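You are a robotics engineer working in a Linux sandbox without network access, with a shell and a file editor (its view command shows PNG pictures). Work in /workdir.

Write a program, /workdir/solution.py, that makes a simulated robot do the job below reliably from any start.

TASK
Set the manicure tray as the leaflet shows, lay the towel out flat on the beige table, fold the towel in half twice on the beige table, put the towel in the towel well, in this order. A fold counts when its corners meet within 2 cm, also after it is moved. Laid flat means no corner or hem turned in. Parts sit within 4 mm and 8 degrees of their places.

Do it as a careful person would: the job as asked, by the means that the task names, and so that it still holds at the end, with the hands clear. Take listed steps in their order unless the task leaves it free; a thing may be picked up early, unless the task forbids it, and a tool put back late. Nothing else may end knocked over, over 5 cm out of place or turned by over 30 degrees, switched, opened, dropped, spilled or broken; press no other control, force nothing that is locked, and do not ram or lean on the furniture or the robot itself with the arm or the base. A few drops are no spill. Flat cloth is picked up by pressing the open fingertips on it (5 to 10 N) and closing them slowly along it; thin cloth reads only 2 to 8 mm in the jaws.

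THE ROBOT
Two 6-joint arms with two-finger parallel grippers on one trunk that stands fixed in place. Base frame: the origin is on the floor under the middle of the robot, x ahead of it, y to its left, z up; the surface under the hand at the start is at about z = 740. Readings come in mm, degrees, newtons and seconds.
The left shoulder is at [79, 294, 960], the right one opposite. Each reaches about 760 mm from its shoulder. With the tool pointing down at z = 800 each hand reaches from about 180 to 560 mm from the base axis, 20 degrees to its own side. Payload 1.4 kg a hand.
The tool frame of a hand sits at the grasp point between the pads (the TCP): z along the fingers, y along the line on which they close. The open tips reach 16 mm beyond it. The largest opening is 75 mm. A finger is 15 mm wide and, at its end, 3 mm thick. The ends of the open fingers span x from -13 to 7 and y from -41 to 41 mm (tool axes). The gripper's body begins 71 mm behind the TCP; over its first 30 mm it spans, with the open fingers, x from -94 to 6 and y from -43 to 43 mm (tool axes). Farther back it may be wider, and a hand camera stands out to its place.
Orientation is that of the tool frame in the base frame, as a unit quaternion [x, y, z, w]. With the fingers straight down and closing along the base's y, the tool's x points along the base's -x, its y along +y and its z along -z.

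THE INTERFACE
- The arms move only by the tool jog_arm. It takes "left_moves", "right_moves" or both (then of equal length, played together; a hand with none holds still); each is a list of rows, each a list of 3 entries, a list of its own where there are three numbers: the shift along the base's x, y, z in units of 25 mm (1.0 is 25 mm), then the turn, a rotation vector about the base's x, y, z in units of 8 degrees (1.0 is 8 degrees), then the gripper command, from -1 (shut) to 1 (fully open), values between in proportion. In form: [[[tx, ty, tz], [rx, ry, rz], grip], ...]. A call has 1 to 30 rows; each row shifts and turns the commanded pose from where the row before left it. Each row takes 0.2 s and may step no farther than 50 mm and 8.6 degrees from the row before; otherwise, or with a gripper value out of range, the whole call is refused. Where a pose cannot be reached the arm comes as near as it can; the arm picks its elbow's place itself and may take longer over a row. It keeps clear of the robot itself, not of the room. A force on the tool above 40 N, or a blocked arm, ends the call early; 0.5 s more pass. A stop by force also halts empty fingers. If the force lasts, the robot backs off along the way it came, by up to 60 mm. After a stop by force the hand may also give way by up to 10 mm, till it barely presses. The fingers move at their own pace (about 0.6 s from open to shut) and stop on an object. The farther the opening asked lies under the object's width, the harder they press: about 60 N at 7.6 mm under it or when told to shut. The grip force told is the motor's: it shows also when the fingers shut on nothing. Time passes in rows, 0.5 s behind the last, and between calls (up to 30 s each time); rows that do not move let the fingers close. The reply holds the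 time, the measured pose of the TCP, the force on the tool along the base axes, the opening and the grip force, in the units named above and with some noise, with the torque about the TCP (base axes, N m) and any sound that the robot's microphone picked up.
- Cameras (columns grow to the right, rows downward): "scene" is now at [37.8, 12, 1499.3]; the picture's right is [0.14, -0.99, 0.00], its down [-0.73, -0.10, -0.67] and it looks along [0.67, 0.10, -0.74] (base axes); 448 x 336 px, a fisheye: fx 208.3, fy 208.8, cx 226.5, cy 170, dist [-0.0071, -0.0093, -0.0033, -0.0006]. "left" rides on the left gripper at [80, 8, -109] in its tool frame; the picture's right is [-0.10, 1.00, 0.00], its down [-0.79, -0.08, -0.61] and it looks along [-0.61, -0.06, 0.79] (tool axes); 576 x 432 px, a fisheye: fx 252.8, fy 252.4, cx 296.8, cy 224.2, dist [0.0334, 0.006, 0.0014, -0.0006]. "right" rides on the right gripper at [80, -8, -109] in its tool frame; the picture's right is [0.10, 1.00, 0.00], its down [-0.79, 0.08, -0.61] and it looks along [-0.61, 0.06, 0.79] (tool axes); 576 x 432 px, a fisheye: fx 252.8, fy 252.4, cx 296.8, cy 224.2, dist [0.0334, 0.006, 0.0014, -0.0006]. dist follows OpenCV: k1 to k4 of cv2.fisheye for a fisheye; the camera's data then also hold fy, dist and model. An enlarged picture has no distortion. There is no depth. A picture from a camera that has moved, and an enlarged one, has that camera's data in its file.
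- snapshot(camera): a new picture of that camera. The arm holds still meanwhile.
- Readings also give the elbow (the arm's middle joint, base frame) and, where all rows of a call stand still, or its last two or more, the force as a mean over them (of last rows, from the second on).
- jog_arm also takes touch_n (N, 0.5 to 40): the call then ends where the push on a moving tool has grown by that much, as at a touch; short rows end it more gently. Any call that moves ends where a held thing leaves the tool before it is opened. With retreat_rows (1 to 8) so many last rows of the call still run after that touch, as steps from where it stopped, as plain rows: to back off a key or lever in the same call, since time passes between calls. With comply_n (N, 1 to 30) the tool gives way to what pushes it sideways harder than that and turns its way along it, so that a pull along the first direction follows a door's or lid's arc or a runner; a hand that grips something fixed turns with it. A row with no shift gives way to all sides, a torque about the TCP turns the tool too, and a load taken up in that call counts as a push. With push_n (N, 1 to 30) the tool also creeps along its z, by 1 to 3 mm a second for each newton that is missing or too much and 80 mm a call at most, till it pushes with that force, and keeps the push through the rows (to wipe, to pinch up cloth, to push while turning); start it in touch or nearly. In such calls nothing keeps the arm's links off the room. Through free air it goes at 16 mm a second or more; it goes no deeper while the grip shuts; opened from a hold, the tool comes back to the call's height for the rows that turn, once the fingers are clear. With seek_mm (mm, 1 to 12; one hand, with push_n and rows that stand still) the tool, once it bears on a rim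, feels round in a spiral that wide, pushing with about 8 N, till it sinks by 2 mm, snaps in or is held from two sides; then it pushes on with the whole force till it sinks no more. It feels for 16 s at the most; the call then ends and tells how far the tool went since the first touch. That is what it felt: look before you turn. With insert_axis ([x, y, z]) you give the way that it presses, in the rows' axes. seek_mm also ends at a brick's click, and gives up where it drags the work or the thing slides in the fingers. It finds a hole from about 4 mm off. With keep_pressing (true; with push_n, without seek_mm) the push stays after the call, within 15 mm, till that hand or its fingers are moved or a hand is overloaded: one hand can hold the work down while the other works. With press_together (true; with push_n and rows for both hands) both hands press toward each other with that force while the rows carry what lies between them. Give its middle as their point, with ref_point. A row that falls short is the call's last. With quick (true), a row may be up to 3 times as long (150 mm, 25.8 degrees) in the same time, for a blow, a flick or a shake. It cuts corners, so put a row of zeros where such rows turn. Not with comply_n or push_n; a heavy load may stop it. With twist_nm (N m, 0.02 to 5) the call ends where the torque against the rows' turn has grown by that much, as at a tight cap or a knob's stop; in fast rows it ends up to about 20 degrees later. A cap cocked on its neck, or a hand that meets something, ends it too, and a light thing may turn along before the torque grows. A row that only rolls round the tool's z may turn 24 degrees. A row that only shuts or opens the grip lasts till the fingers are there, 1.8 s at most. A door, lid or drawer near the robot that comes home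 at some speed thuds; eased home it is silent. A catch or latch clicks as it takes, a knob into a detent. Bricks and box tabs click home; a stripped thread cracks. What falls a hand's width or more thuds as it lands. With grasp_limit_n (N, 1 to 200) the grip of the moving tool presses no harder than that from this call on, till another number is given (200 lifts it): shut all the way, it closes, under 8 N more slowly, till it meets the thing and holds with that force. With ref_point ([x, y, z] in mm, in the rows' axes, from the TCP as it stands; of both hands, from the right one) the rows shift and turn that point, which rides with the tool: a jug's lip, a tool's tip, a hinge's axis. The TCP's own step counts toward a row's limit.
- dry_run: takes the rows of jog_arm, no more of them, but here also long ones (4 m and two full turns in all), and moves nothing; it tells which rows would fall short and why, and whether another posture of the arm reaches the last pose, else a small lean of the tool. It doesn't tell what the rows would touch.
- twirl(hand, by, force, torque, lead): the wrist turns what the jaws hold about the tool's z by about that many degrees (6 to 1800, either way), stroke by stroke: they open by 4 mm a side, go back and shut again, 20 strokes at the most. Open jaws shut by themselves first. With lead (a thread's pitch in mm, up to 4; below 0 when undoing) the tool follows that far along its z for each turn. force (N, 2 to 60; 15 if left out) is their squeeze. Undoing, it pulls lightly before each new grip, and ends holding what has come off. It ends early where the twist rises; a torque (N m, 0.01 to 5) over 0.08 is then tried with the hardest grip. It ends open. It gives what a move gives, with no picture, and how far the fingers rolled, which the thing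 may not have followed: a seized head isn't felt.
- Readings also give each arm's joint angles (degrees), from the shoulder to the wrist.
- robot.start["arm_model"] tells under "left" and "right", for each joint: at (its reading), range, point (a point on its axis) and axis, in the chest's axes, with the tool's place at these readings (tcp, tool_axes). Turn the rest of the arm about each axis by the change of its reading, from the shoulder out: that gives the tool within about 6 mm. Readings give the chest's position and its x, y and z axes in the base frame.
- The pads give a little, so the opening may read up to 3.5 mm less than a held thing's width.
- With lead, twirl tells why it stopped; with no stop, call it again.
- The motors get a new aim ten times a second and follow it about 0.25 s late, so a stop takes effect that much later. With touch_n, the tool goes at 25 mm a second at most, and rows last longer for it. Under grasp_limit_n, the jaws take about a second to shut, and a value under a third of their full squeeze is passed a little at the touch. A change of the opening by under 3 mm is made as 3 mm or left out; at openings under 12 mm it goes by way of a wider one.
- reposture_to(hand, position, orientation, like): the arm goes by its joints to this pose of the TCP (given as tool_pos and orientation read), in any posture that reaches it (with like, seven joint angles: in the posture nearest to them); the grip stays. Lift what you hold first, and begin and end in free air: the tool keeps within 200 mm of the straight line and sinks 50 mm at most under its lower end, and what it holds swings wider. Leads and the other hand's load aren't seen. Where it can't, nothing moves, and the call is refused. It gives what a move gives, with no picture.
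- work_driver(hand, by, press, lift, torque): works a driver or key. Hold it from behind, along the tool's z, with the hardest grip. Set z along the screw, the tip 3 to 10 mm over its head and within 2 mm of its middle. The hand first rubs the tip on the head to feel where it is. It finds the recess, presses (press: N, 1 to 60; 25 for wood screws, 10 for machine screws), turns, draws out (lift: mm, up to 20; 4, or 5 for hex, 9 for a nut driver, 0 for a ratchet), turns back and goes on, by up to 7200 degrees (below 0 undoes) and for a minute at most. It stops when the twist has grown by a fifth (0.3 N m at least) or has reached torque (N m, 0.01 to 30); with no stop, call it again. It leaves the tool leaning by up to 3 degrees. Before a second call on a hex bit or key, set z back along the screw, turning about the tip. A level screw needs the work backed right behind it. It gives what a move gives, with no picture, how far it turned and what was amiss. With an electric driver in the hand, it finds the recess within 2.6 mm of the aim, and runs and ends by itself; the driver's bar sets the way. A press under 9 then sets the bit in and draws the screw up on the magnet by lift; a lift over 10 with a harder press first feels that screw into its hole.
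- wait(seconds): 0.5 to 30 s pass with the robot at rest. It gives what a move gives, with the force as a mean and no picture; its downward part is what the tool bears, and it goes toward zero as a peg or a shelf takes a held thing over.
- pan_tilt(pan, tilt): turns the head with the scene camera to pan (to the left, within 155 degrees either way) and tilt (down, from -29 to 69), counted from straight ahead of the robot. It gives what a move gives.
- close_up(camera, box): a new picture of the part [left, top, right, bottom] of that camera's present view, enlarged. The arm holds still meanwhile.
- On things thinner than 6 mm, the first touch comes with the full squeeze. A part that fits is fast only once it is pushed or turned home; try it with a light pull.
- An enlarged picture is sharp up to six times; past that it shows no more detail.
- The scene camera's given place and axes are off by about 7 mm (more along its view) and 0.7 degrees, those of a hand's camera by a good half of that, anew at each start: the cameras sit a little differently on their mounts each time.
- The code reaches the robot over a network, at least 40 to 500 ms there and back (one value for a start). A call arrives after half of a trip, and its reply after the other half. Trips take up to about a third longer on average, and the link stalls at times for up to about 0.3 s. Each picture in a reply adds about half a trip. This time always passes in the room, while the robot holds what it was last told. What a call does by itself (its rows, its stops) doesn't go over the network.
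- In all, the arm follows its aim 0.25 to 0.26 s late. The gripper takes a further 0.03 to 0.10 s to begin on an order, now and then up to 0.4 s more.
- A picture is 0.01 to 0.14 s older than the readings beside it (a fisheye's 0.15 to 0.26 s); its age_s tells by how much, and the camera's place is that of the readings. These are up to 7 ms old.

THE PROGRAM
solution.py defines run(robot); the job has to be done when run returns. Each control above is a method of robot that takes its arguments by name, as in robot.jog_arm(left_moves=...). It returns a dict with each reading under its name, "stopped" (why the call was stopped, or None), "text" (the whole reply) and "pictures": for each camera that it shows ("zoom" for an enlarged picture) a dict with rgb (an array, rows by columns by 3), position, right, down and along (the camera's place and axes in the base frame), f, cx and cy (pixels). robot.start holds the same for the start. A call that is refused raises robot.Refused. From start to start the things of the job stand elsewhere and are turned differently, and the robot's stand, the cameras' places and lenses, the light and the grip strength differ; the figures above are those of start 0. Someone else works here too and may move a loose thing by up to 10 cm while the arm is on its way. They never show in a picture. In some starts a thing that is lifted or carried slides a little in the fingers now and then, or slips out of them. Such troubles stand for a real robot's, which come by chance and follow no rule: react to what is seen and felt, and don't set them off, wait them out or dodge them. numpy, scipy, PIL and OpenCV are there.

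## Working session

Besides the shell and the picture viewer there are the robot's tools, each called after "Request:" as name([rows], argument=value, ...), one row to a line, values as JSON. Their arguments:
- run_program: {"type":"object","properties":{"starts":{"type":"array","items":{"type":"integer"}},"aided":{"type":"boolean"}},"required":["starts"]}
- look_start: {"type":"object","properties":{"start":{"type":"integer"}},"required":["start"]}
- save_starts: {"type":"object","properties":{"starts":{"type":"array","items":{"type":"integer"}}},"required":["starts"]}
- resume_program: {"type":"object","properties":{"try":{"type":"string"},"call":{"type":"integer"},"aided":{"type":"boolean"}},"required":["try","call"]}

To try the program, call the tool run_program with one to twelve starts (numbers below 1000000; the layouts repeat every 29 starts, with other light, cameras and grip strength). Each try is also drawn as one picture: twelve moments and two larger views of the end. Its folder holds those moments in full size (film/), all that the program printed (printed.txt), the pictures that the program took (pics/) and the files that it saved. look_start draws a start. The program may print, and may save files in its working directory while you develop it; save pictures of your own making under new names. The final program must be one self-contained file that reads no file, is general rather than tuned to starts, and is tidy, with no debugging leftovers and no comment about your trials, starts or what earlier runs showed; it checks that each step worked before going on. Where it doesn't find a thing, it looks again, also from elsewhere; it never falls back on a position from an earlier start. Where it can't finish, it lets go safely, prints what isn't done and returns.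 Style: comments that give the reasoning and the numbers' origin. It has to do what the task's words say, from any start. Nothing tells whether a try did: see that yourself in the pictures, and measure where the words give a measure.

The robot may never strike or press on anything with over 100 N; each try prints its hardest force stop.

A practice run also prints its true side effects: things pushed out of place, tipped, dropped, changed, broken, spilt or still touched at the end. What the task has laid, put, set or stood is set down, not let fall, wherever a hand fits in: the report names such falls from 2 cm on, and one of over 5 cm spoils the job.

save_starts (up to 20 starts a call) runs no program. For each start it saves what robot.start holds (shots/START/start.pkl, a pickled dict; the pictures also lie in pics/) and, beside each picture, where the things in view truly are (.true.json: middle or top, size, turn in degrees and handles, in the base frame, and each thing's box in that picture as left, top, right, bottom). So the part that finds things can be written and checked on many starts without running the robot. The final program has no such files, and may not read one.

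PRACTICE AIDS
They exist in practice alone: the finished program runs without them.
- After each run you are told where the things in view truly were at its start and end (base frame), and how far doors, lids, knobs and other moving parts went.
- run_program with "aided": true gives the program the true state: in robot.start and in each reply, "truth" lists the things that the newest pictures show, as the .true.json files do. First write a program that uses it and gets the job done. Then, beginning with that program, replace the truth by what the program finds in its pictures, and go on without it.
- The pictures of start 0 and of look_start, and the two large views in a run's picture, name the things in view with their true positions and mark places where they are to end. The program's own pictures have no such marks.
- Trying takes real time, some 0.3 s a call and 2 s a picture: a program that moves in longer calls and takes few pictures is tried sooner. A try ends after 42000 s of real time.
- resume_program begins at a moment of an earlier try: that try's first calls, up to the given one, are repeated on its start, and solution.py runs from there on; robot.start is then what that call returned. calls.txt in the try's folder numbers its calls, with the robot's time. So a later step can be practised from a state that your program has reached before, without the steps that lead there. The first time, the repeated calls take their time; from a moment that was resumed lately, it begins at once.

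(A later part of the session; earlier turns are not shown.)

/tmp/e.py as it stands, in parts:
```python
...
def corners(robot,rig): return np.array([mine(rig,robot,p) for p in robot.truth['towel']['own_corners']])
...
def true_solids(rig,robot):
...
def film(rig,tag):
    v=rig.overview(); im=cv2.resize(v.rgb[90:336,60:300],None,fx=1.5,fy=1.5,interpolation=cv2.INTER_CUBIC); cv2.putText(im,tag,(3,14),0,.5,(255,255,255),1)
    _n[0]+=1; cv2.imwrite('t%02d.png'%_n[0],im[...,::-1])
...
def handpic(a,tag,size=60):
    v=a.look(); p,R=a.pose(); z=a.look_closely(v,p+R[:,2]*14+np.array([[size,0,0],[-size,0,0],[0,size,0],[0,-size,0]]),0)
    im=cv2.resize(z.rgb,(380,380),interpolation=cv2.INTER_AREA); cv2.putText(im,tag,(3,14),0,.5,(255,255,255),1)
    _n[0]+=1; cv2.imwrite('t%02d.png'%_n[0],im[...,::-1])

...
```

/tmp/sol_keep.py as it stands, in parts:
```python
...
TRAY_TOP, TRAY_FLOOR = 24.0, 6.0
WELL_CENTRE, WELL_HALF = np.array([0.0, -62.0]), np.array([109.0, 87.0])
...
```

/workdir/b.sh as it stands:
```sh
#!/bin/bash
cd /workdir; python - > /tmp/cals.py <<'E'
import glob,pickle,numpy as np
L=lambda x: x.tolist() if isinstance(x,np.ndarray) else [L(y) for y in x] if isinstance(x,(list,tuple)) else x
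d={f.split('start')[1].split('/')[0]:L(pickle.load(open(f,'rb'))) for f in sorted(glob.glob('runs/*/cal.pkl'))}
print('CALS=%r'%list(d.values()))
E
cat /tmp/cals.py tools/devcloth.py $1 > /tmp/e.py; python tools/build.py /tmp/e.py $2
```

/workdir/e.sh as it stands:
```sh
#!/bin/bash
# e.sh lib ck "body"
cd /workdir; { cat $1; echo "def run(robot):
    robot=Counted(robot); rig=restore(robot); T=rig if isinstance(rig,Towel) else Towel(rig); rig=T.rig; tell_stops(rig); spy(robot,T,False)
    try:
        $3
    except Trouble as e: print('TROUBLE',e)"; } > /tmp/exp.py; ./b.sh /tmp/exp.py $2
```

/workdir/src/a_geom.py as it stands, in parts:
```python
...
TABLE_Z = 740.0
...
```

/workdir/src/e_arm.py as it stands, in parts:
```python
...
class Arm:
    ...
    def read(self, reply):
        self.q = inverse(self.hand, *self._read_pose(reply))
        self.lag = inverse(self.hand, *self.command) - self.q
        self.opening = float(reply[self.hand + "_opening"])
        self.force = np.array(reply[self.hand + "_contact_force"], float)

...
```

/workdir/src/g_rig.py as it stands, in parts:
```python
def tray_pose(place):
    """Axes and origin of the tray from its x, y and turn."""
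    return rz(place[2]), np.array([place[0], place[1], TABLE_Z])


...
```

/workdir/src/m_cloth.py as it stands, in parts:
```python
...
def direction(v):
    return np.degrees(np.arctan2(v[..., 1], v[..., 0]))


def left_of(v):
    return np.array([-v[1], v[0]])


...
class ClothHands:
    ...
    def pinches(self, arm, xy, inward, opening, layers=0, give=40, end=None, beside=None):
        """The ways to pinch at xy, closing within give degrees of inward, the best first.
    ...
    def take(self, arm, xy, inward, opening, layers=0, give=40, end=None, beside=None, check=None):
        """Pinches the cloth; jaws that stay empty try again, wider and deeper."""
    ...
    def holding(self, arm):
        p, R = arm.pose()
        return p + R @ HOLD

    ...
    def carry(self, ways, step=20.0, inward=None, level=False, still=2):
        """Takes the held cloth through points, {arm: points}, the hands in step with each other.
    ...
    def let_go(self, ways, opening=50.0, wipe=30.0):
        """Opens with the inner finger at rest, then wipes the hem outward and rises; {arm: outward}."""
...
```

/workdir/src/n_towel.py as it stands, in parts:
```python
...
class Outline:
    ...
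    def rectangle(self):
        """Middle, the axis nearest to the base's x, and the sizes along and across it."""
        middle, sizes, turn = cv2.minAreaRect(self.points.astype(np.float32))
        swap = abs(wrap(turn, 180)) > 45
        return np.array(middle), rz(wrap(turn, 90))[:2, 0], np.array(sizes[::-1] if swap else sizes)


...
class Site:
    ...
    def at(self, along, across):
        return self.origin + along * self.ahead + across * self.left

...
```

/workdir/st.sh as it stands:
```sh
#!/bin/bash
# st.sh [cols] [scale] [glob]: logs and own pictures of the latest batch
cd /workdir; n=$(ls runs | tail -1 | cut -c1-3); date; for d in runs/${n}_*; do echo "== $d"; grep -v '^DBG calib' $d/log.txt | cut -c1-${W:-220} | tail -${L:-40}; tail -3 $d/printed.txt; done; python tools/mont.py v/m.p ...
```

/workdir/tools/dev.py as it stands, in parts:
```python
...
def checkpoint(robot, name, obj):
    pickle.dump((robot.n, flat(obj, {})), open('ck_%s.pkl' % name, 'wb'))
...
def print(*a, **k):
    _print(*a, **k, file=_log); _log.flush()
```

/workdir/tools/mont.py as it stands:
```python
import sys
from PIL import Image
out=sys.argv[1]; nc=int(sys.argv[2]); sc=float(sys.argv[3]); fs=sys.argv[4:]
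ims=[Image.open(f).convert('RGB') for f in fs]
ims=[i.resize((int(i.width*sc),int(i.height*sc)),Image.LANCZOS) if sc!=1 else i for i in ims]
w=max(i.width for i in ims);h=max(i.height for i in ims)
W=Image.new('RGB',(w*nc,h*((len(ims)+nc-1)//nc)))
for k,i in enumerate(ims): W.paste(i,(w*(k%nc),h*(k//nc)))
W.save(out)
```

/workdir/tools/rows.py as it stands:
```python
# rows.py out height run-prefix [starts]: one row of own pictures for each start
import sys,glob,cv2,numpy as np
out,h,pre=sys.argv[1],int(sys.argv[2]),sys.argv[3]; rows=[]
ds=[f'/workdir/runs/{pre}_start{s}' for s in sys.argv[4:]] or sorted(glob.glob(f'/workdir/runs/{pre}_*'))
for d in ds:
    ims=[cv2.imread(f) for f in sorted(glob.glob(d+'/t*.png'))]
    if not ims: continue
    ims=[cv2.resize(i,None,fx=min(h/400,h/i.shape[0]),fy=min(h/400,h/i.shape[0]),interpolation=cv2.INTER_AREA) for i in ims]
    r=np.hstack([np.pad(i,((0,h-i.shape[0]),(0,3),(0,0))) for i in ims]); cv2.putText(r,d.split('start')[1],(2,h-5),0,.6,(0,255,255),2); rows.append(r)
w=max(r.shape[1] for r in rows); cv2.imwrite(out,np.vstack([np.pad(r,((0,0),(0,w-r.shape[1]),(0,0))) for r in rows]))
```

Request:
resume_program(try="runs/032_start19", call=114, aided=true)

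```text
start 19: the program ran to its end; ended at 364 s after 24 calls; force stops 0; side effects: none; picture: runs/034_start19/film.png
truly, at the start (base frame, mm): manicure tray middle [430.0, -27.0, 752.0], turned -97.0 degrees; hand lotion bottle middle [353.0, -473.0, 789.0], turned -71.0 degrees; cleanser bottle middle [503.0, -442.0, 782.0], turned 173.0 degrees; shine block middle [339.0, -259.0, 790.0], turned 156.0 degrees; salon file middle [523.0, -215.0, 805.0], turned -90.0 degrees; soaking cup middle [265.0, -266.0, 769.0], turned -77.0 degrees; cuticle cream jar middle [468.0, -218.0, 770.0], turned -88.0 degrees; dappen pot middle [557.0, -302.0, 766.0], turned -144.0 degrees; cuticle pusher middle [375.0, -295.0, 806.0], turned -90.0 degrees; towel middle [460.0, 303.0, 762.0], its own corners [[560.0, 357.0, 744.0], [469.0, 311.0, 743.0], [300.0, 265.0, 758.0], [513.0, 375.0, 754.0]], 29% lying open; beige table top [627.0, -390.0, 740.0], turned -90.0 degrees; towel well top [368.0, -19.0, 746.0], turned -97.0 degrees; manicure board middle [410.0, -255.0, 754.0], turned -90.0 degrees
truly, at the end (base frame, mm): manicure tray middle [430.0, -27.0, 752.0], turned -97.0 degrees; hand lotion bottle middle [353.0, -473.0, 789.0], turned -71.0 degrees; cleanser bottle middle [503.0, -442.0, 782.0], turned 173.0 degrees; shine block middle [339.0, -259.0, 790.0], turned 156.0 degrees; salon file middle [523.0, -215.0, 805.0], turned -90.0 degrees; soaking cup middle [265.0, -266.0, 769.0], turned -77.0 degrees; cuticle cream jar middle [468.0, -218.0, 770.0], turned -88.0 degrees; dappen pot middle [557.0, -302.0, 766.0], turned -144.0 degrees; towel middle [392.0, -8.0, 760.0], its own corners [[311.0, 63.0, 758.0], [327.0, 76.0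, 749.0], [405.0, 83.0, 761.0], [331.0, 71.0, 768.0]], 29% lying open; beige table top [627.0, -390.0, 740.0], turned -90.0 degrees; towel well top [368.0, -19.0, 746.0], turned -97.0 degrees
```

```bash
cd /workdir && ./st.sh 4 1
```

```text
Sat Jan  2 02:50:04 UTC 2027
== runs/034_start19
packet 187.4605712890625 142.12059020996094
 pinch left [320.8 156.8] L 4 op 62.0 cost 12 yaw -264 tilt 20 -> 12.1
pinched call 122 [[297, 115, 773], [301, 133, 750], [297, 133, 748], [297, 138, 784]] top 784.0
[[416, 136, 1044], [411, 156, 1022], [405, 156, 1020], [416, 156, 1054]] [423.0, 204.0, 973.0] [ 415.9  167.  1026.2] 10.5
[372.0, -107.0, 892.0] [ 324.9 -106.2  922.4]
well [366.8 -17.5] -96.86928183011922
moved call 138 t 362 [[309, 64, 758], [325, 77, 749], [403, 85, 761], [329, 72, 768]] open 0.29 top 798.0 sides [22 79 75 23] area 270
gaps [21. 96. 22. 78.  6. 75.] [[-94.0, -20.0, -3.0], [-78.0, -7.0, -12.0], [0.0, 0.0, 0.0], [-74.0, -12.0, 7.0]]
```

View /workdir/v/m.png

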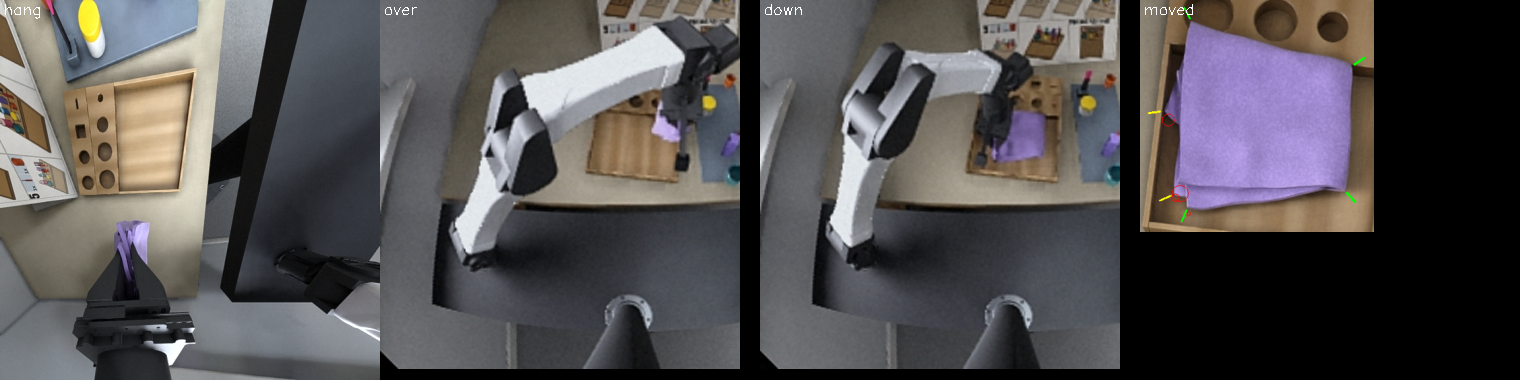

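```bash
cd /workdir && cat >> lib21.py <<'E'
def tell(robot,rig,tag,H,a):
    film(rig,tag); c=corners(robot,rig); print(tag,c[2].round(),(c-c[2]).round().astype(int).tolist(),'hold',H.holding(a),a.opening)
def transfer3(robot,rig,T,o,d=42,k=0,rel_h=36,layers=4,clear=12):
    H=T.hands; a=T.left; mid,n,(L,W)=o.rectangle(); e=left_of(n); print('packet',L,W); R,p0=tray_pose(rig.tray); well=(p0+R@np.r_[WELL_CENTRE,0])[:2]; U=R[:2,0]; V=left_of(U)
    true_solids(rig,robot); own=np.array([k,W/2-d]); xy=mid+own[0]*n+own[1]*e
    for s in (1,-1):
        U=s*R[:2,0]; V=left_of(U); end=well+own[0]*U+own[1]*V
        if H.pinches(a,end,-V,40,0,10): print('sense',s)
    U=SENSE*R[:2,0]; V=left_of(U); end=well+own[0]*U+own[1]*V
    tell(robot,rig,'start',H,a); H.take(a,xy,-e,d+clear,layers,10,(end,-V)); tell(robot,rig,'pinched',H,a); handpic(a,'pinched',100); hang=W-d; F=TABLE_Z+TRAY_FLOOR
    H.carry({a:[at(xy-10*e,790),at(xy-.6*hang*e,TABLE_Z+hang+15),at(xy-.6*hang*e,TABLE_Z+hang+150)]},14,{a:-e},True,still=3); tell(robot,rig,'hang',H,a); handpic(a,'hang',140); checkpoint(robot,'%d'%robot.n,T)
    H.carry({a:[at(end-hang*V,F+hang+145),at(end-hang*V,F+hang+25)]},16,{a:-V},True,still=4); tell(robot,rig,'over',H,a)
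    H.carry({a:[at(end-hang*.85*V,F+hang+5),at(end-hang*.35*V,F+hang*.65),at(end,F+rel_h)]},10,{a:-V},True); tell(robot,rig,'down',H,a); H.let_go({a:V},50,0); T.last='moved'; print('well',well,direction(U))
SENSE=-1
E
./e.sh lib21.py runs/032_start19/ck_114.pkl "transfer3(robot,rig,T,T.see()); o=T.look(); stack(robot,rig)"
```

```text
(no output)
```

Request:
resume_program(try="runs/032_start19", call=114, aided=true)

```text
start 19: the program ran to its end; ended at 368 s after 28 calls; force stops 0; side effects: none; picture: runs/035_start19/film.png
truly, at the start (base frame, mm): manicure tray middle [430.0, -27.0, 752.0], turned -97.0 degrees; hand lotion bottle middle [353.0, -473.0, 789.0], turned -71.0 degrees; cleanser bottle middle [503.0, -442.0, 782.0], turned 173.0 degrees; shine block middle [339.0, -259.0, 790.0], turned 156.0 degrees; salon file middle [523.0, -215.0, 805.0], turned -90.0 degrees; soaking cup middle [265.0, -266.0, 769.0], turned -77.0 degrees; cuticle cream jar middle [468.0, -218.0, 770.0], turned -88.0 degrees; dappen pot middle [557.0, -302.0, 766.0], turned -144.0 degrees; cuticle pusher middle [375.0, -295.0, 806.0], turned -90.0 degrees; towel middle [460.0, 303.0, 762.0], its own corners [[560.0, 357.0, 744.0], [469.0, 311.0, 743.0], [300.0, 265.0, 758.0], [513.0, 375.0, 754.0]], 29% lying open; beige table top [627.0, -390.0, 740.0], turned -90.0 degrees; towel well top [368.0, -19.0, 746.0], turned -97.0 degrees; manicure board middle [410.0, -255.0, 754.0], turned -90.0 degrees
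truly, at the end (base frame, mm): manicure tray middle [430.0, -27.0, 752.0], turned -97.0 degrees; hand lotion bottle middle [353.0, -473.0, 789.0], turned -71.0 degrees; cleanser bottle middle [503.0, -442.0, 782.0], turned 173.0 degrees; shine block middle [339.0, -259.0, 790.0], turned 156.0 degrees; salon file middle [523.0, -215.0, 805.0], turned -90.0 degrees; soaking cup middle [265.0, -266.0, 769.0], turned -77.0 degrees; cuticle cream jar middle [468.0, -218.0, 770.0], turned -88.0 degrees; dappen pot middle [557.0, -302.0, 766.0], turned -144.0 degrees; cuticle pusher middle [375.0, -295.0, 806.0], turned -90.0 degrees; towel middle [372.0, -19.0, 761.0], its own corners [[430.0, -85.0, 777.0], [400.0, -77.0, 748.0], [390.0, -61.0, 751.0], [409.0, -101.0, 790.0]], 25% lying open; beige table top [627.0, -390.0, 740.0], turned -90.0 degrees; towel well top [368.0, -19.0, 746.0], turned -97.0 degrees
```

```bash
cd /workdir && ./st.sh 4 1
```

```text
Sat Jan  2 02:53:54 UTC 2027
== runs/035_start19
packet 187.4605712890625 142.12059020996094
start [279. 125. 743.] [[13, -11, 12], [-5, 5, 4], [0, 0, 0], [6, 6, 22]] hold [ 267.8  303.  1248.3] 49.6
 pinch left [360.1 221.3] L 4 op 54.0 cost 87 yaw -4 tilt 0 -> 9.0
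pinched [279. 133. 743.] [[13, -11, 13], [-6, 4, 4], [0, 0, 0], [5, 7, 22]] hold [354.9 233.9 753.1] 9.0
hang [333. 183. 854.] [[-1, -41, 5], [-11, -9, 5], [0, 0, 0], [-17, -48, 26]] hold [365.1 160.2 986.3] 8.7
over [387. -58. 749.] [[41, -2, 5], [11, -5, 5], [0, 0, 0], [49, -28, 27]] hold [442.7 -25.  874.9] 8.1
down [388. -58. 751.] [[40, -22, 26], [11, -16, -3], [0, 0, 0], [31, -33, 37]] hold [342.6 -11.2 775.6] 8.1
well [366.8 -17.5] 83.1307181698808
moved call 142 t 366 [[428, -82, 777], [398, -74, 748], [388, -58, 751], [407, -98, 790]] open 0.25 top 790.0 sides [42 19 59 29] area 229
gaps [31. 47. 26. 19. 26. 44.] [[40.0, -24.0, 26.0], [10.0, -16.0, -3.0], [0.0, 0.0, 0.0], [19.0, -40.0, 39.0]]
```

View /workdir/v/m.png

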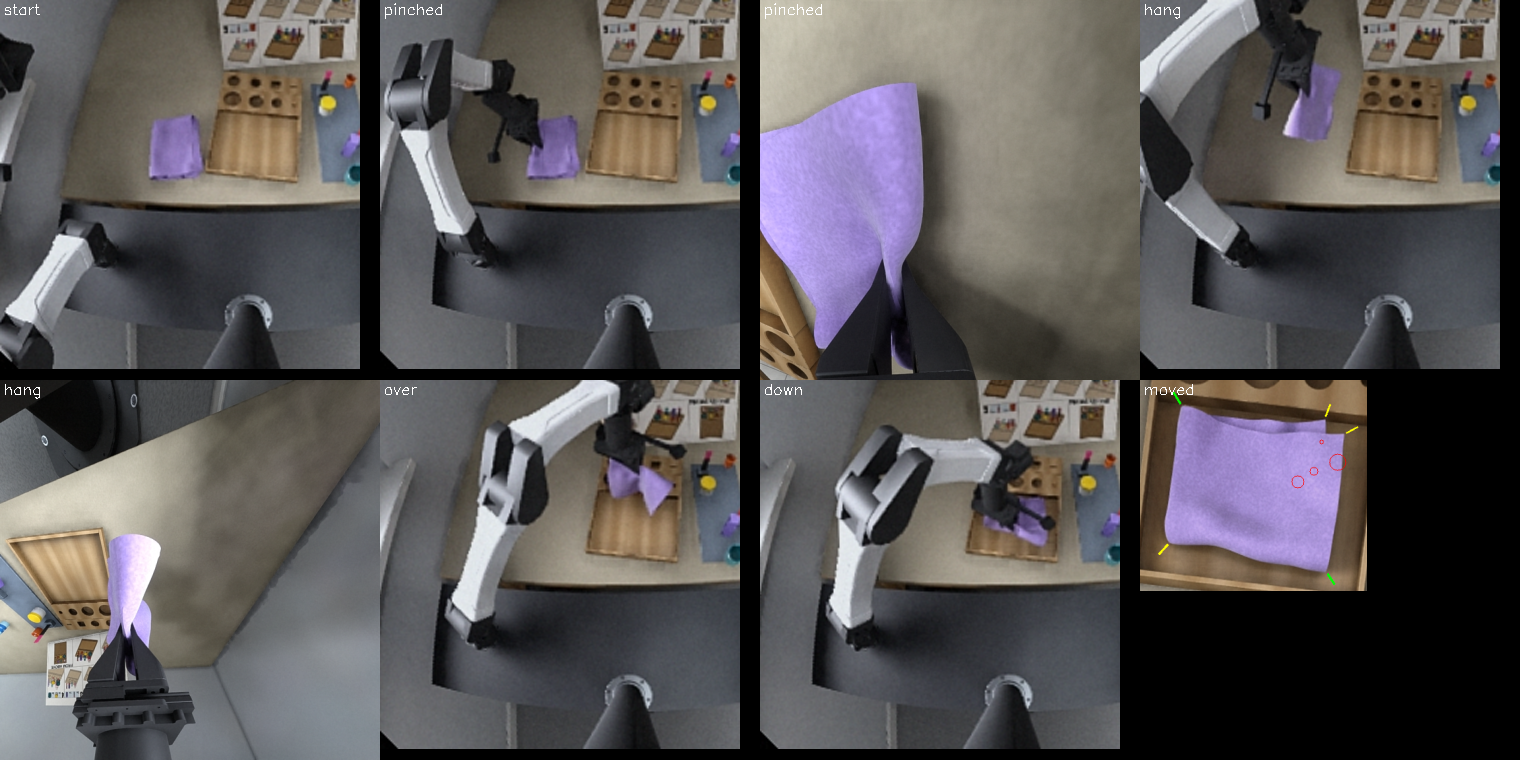

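```bash
cd /workdir && python - <<'E'
s=open('lib21.py').read()
a=s.index("    H.carry({a:[at(end-hang*V,F+hang+145)"); b=s.index("H.let_go({a:V},50,0)")
s=s[:a]+"""    H.carry({a:[at(end-170*V,F+hang+145),at(end-170*V,F+hang+50)]},16,{a:-V},True,still=4); tell(robot,rig,'over',H,a)
    H.carry({a:[at(end-110*V,F+112),at(end-50*V,F+70)]},10,{a:-V},True); tell(robot,rig,'mid',H,a)
    H.carry({a:[at(end,F+rel_h)]},10,{a:-V},True); tell(robot,rig,'down',H,a); """+s[b:]
s=s.replace('SENSE=-1','SENSE=1').replace("handpic(a,'pinched',100); ","").replace("handpic(a,'hang',140); checkpoint","checkpoint").replace("tell(robot,rig,'start',H,a); ","")
open('lib21.py','w').write(s)
E
./e.sh lib21.py runs/032_start19/ck_114.pkl "transfer3(robot,rig,T,T.see()); o=T.look(); stack(robot,rig)"
```

```text
(no output)
```

Request:
resume_program(try="runs/032_start19", call=114, aided=true)

```text
start 19: the program ran to its end; ended at 366 s after 27 calls; force stops 0; side effects: none; picture: runs/036_start19/film.png
truly, at the start (base frame, mm): manicure tray middle [430.0, -27.0, 752.0], turned -97.0 degrees; hand lotion bottle middle [353.0, -473.0, 789.0], turned -71.0 degrees; cleanser bottle middle [503.0, -442.0, 782.0], turned 173.0 degrees; shine block middle [339.0, -259.0, 790.0], turned 156.0 degrees; salon file middle [523.0, -215.0, 805.0], turned -90.0 degrees; soaking cup middle [265.0, -266.0, 769.0], turned -77.0 degrees; cuticle cream jar middle [468.0, -218.0, 770.0], turned -88.0 degrees; dappen pot middle [557.0, -302.0, 766.0], turned -144.0 degrees; cuticle pusher middle [375.0, -295.0, 806.0], turned -90.0 degrees; towel middle [460.0, 303.0, 762.0], its own corners [[560.0, 357.0, 744.0], [469.0, 311.0, 743.0], [300.0, 265.0, 758.0],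 [513.0, 375.0, 754.0]], 29% lying open; beige table top [627.0, -390.0, 740.0], turned -90.0 degrees; towel well top [368.0, -19.0, 746.0], turned -97.0 degrees; manicure board middle [410.0, -255.0, 754.0], turned -90.0 degrees
truly, at the end (base frame, mm): manicure tray middle [430.0, -27.0, 752.0], turned -97.0 degrees; hand lotion bottle middle [353.0, -473.0, 789.0], turned -71.0 degrees; cleanser bottle middle [503.0, -442.0, 782.0], turned 173.0 degrees; shine block middle [339.0, -259.0, 790.0], turned 156.0 degrees; salon file middle [523.0, -215.0, 805.0], turned -90.0 degrees; soaking cup middle [265.0, -266.0, 769.0], turned -77.0 degrees; cuticle cream jar middle [468.0, -218.0, 770.0], turned -88.0 degrees; dappen pot middle [557.0, -302.0, 766.0], turned -144.0 degrees; towel middle [364.0, -17.0, 759.0], its own corners [[297.0, 56.0, 763.0], [308.0, 68.0, 754.0], [312.0, 70.0, 749.0], [318.0, 66.0, 771.0]], 26% lying open; beige table top [627.0, -390.0, 740.0], turned -90.0 degrees; towel well top [368.0, -19.0, 746.0], turned -97.0 degrees
```

```bash
cd /workdir && ./st.sh 6 .8
```

```text
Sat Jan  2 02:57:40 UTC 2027
== runs/036_start19
packet 187.4605712890625 142.12059020996094
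 pinch left [360.1 221.3] L 4 op 54.0 cost 0 yaw 6 tilt 0 -> 8.4
pinched [280. 129. 743.] [[13, -11, 12], [-6, 4, 4], [0, 0, 0], [6, 7, 22]] hold [353.  232.  753.1] 8.4
hang [313. 169. 857.] [[9, -36, 8], [-6, -13, 6], [0, 0, 0], [-5, -49, 34]] hold [366.5 158.9 986.7] 8.4
over [257.  68. 778.] [[-44, 2, 4], [-17, 11, 6], [0, 0, 0], [-56, 13, 33]] hold [228.8   1.3 897.1] 8.1
mid [271.  80. 765.] [[-16, -15, 12], [-3, 0, 5], [0, 0, 0], [4, -5, 21]] hold [340.9 -12.2 817.8] 8.1
down [310.  72. 749.] [[-17, -16, 14], [-4, -2, 5], [0, 0, 0], [3, -5, 21]] hold [389.6 -20.6 784.7] 8.1
well [366.8 -17.5] -96.86928183011922
moved call 141 t 363 [[295, 57, 763], [306, 69, 754], [310, 71, 749], [316, 67, 771]] open 0.26 top 781.0 sides [18  6 23 24] area 240
gaps [16. 21. 23.  4. 10.  7.] [[-15.0, -14.0, 14.0], [-4.0, -2.0, 5.0], [0.0, 0.0, 0.0], [6.0, -4.0, 22.0]]
```

View /workdir/v/m.png

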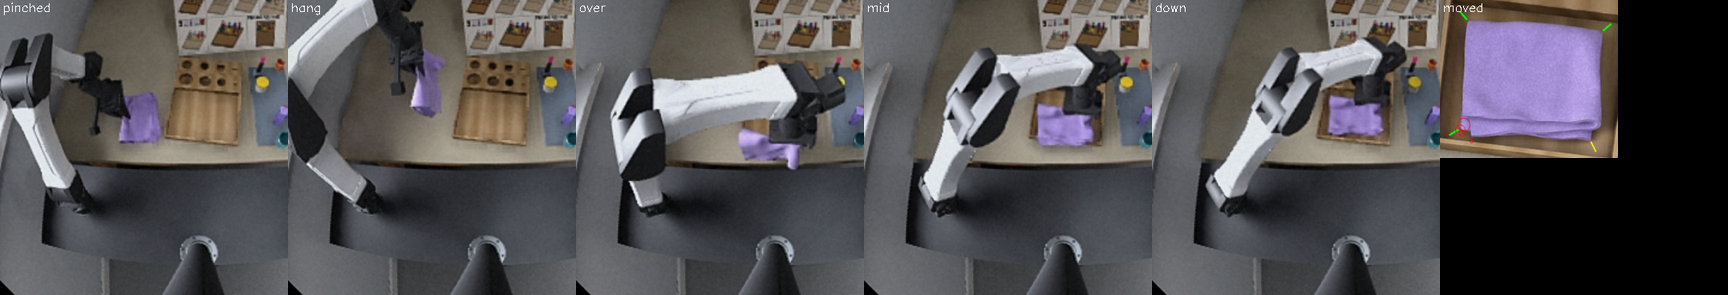

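```bash
cd /workdir && python tools/rows.py v/m.png 260 028 16 2 21 7 0 25; for s in 16 2 21; do echo == $s; cut -c1-170 runs/028_start$s/log.txt | head -14; done
```

```text
== 16
site [245. 176.] 0.0 var 0 204.0 534.0
None call 9 t 9 [[488, 348, 745], [394, 319, 743], [214, 315, 751], [440, 373, 752]] open 0.28 top 806.0 sides [ 97 180 233  54] area 238
 pinch left [472.5 321.6] L 2 op 66.0 cost 6 yaw 8 tilt 20 -> 4.9
 pinch right [262.2 308.9] L 1 op 54.0 cost 45 yaw 90 tilt 44 -> 3.0
turn_over call 37 t 90 [[518, 459, 766], [416, 358, 743], [529, 158, 780], [464, 384, 768]] open 0.31 top 793.0 sides [146 233 236  92] area 294
 pinch left [539.7 447.2] L 0 op 48.0 cost 5 yaw -269 tilt 20 -> 2.7
shift call 52 t 129 [[281, 485, 758], [332, 353, 743], [540, 257, 773], [341, 389, 748]] open 0.31 top 786.0 sides [142 231 240 113] area 262
 pinch left [542.4 284. ] L 0 op 48.0 cost 1 yaw -42 tilt 0 -> 8.4
draw_out call 70 t 176 [[612, 325, 745], [554, 281, 760], [274, 222, 758], [457, 176, 763]] open 0.42 top 782.0 sides [ 73 286 188 215] area 347
 pinch left [602.2 305.5] L 0 op 48.0 cost 5 yaw -18 tilt 20 -> 5.3
draw_out call 86 t 217 [[222, 289, 768], [375, 228, 743], [485, 297, 743], [537, 374, 753]] open 0.39 top 782.0 sides [166 129  93 326] area 347
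 pinch left [548.4 304.8] L 0 op 48.0 cost 1 yaw 5 tilt 10 -> 8.0
shift call 99 t 252 [[283, 309, 765], [428, 229, 743], [543, 286, 743], [605, 350, 744]] open 0.38 top 779.0 sides [167 127  89 325] area 338
 pinch left [317.  296.7] L 0 op 48.0 cost 0 yaw -19 tilt 0 -> 8.7
== 2
site [245. 140.] 0.0 var 1 184.0 436.0
None call 9 t 10 [[465, 215, 745], [364, 184, 743], [189, 192, 755], [416, 223, 757]] open 0.28 top 811.0 sides [105 175 229  50] area 238
 pinch left [444.9 201.1] L 0 op 48.0 cost 0 yaw 5 tilt 0 -> 7.8
shift call 24 t 45 [[545, 240, 764], [437, 205, 743], [264, 214, 766], [502, 258, 745]] open 0.3 top 803.0 sides [115 174 243  50] area 262
 pinch left [491.8 233.4] L 2 op 66.0 cost 0 yaw 11 tilt 0 -> 8.3
 pinch right [303.6 192.9] L 1 op 54.0 cost 39 yaw 56 tilt 38 -> 3.6
turn_over call 51 t 132 [[528, 440, 743], [425, 311, 743], [521, 146, 764], [538, 395, 770]] open 0.39 top 778.0 sides [165 192 250  53] area 350
 pinch left [554.3 164.4] L 0 op 48.0 cost 2 yaw -61 tilt 10 -> 8.3
draw_out call 67 t 174 [[586, 315, 746], [523, 200, 743], [247, 207, 743], [461, 323, 778]] open 0.4 top 778.0 sides [131 276 245 129] area 336
 pinch left [561.4 318.1] L 0 op 48.0 cost 1 yaw -2 tilt 10 -> 6.0
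shift call 79 t 216 [[610, 285, 751], [515, 172, 743], [235, 254, 743], [481, 304, 777]] open 0.42 top 777.0 sides [148 292 253 133] area 348
 pinch left [265.5 247.8] L 0 op 48.0 cost 2 yaw -14 tilt 10 -> 7.3
draw_out call 95 t 264 [[646, 337, 755], [579, 158, 743], [262, 218, 743], [499, 302, 761]] open 0.47 top 771.0 sides [192 321 251 151] area 404
 pinch left [290.4 208.1] L 0 op 48.0 cost 0 yaw -24 tilt 0 -> 6.8
== 21
site [245. 264.] -7.499999999999999 var 1 196.0 534.0
None call 9 t 9 [[559, 359, 745], [464, 320, 743], [293, 300, 750], [511, 380, 749]] open 0.28 top 807.0 sides [102 172 232  52] area 242
 pinch left [511.8 345. ] L 2 op 66.0 cost 15 yaw 10 tilt 20 -> 4.2
 pinch right [341.3 302.1] L 1 op 54.0 cost 29 yaw 71 tilt 44 -> 6.5
turn_over call 37 t 94 [[354, 526, 748], [306, 278, 743], [441, 238, 745], [449, 465, 756]] open 0.68 top 766.0 sides [252 141 227 112] area 584
 pinch left [371.8 504.5] L 0 op 48.0 cost 29 yaw -41 tilt 30 -> 7.2
shift call 50 t 128 [[332, 512, 769], [300, 291, 743], [439, 241, 745], [432, 457, 755]] open 0.63 top 769.0 sides [224 147 216 114] area 541
 pinch left [515.3 256.1] L 0 op 48.0 cost 3 yaw -251 tilt 0 -> 7.6
draw_out call 66 t 175 [[615, 392, 743], [513, 419, 750], [269, 263, 743], [496, 331, 743]] open 0.44 top 779.0 sides [106 289 237 133] area 376
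 pinch left [286.7 287.4] L 0 op 48.0 cost 0 yaw 53 tilt 0 -> 6.8
  STOP the arm stopped: stopped in row 4 (left hand): the held thing left the tool; the commanded pose is now the measured one [('left', [5.0, 10.0, 48.0, -57.0, -0.0, 59
Towel: the arm stopped: stopped in row 4 (left hand): the held thing left the tool; the commanded pose is now the measured one
draw_out call 80 t 207 [[614, 391, 743], [513, 418, 750], [267, 262, 743], [493, 327, 743]] open 0.44 top 775.0 sides [105 291 235 136] area 372
 pinch left [285.1 286.8] L 0 op 48.0 cost 0 yaw 53 tilt 0 -> 7.6
```

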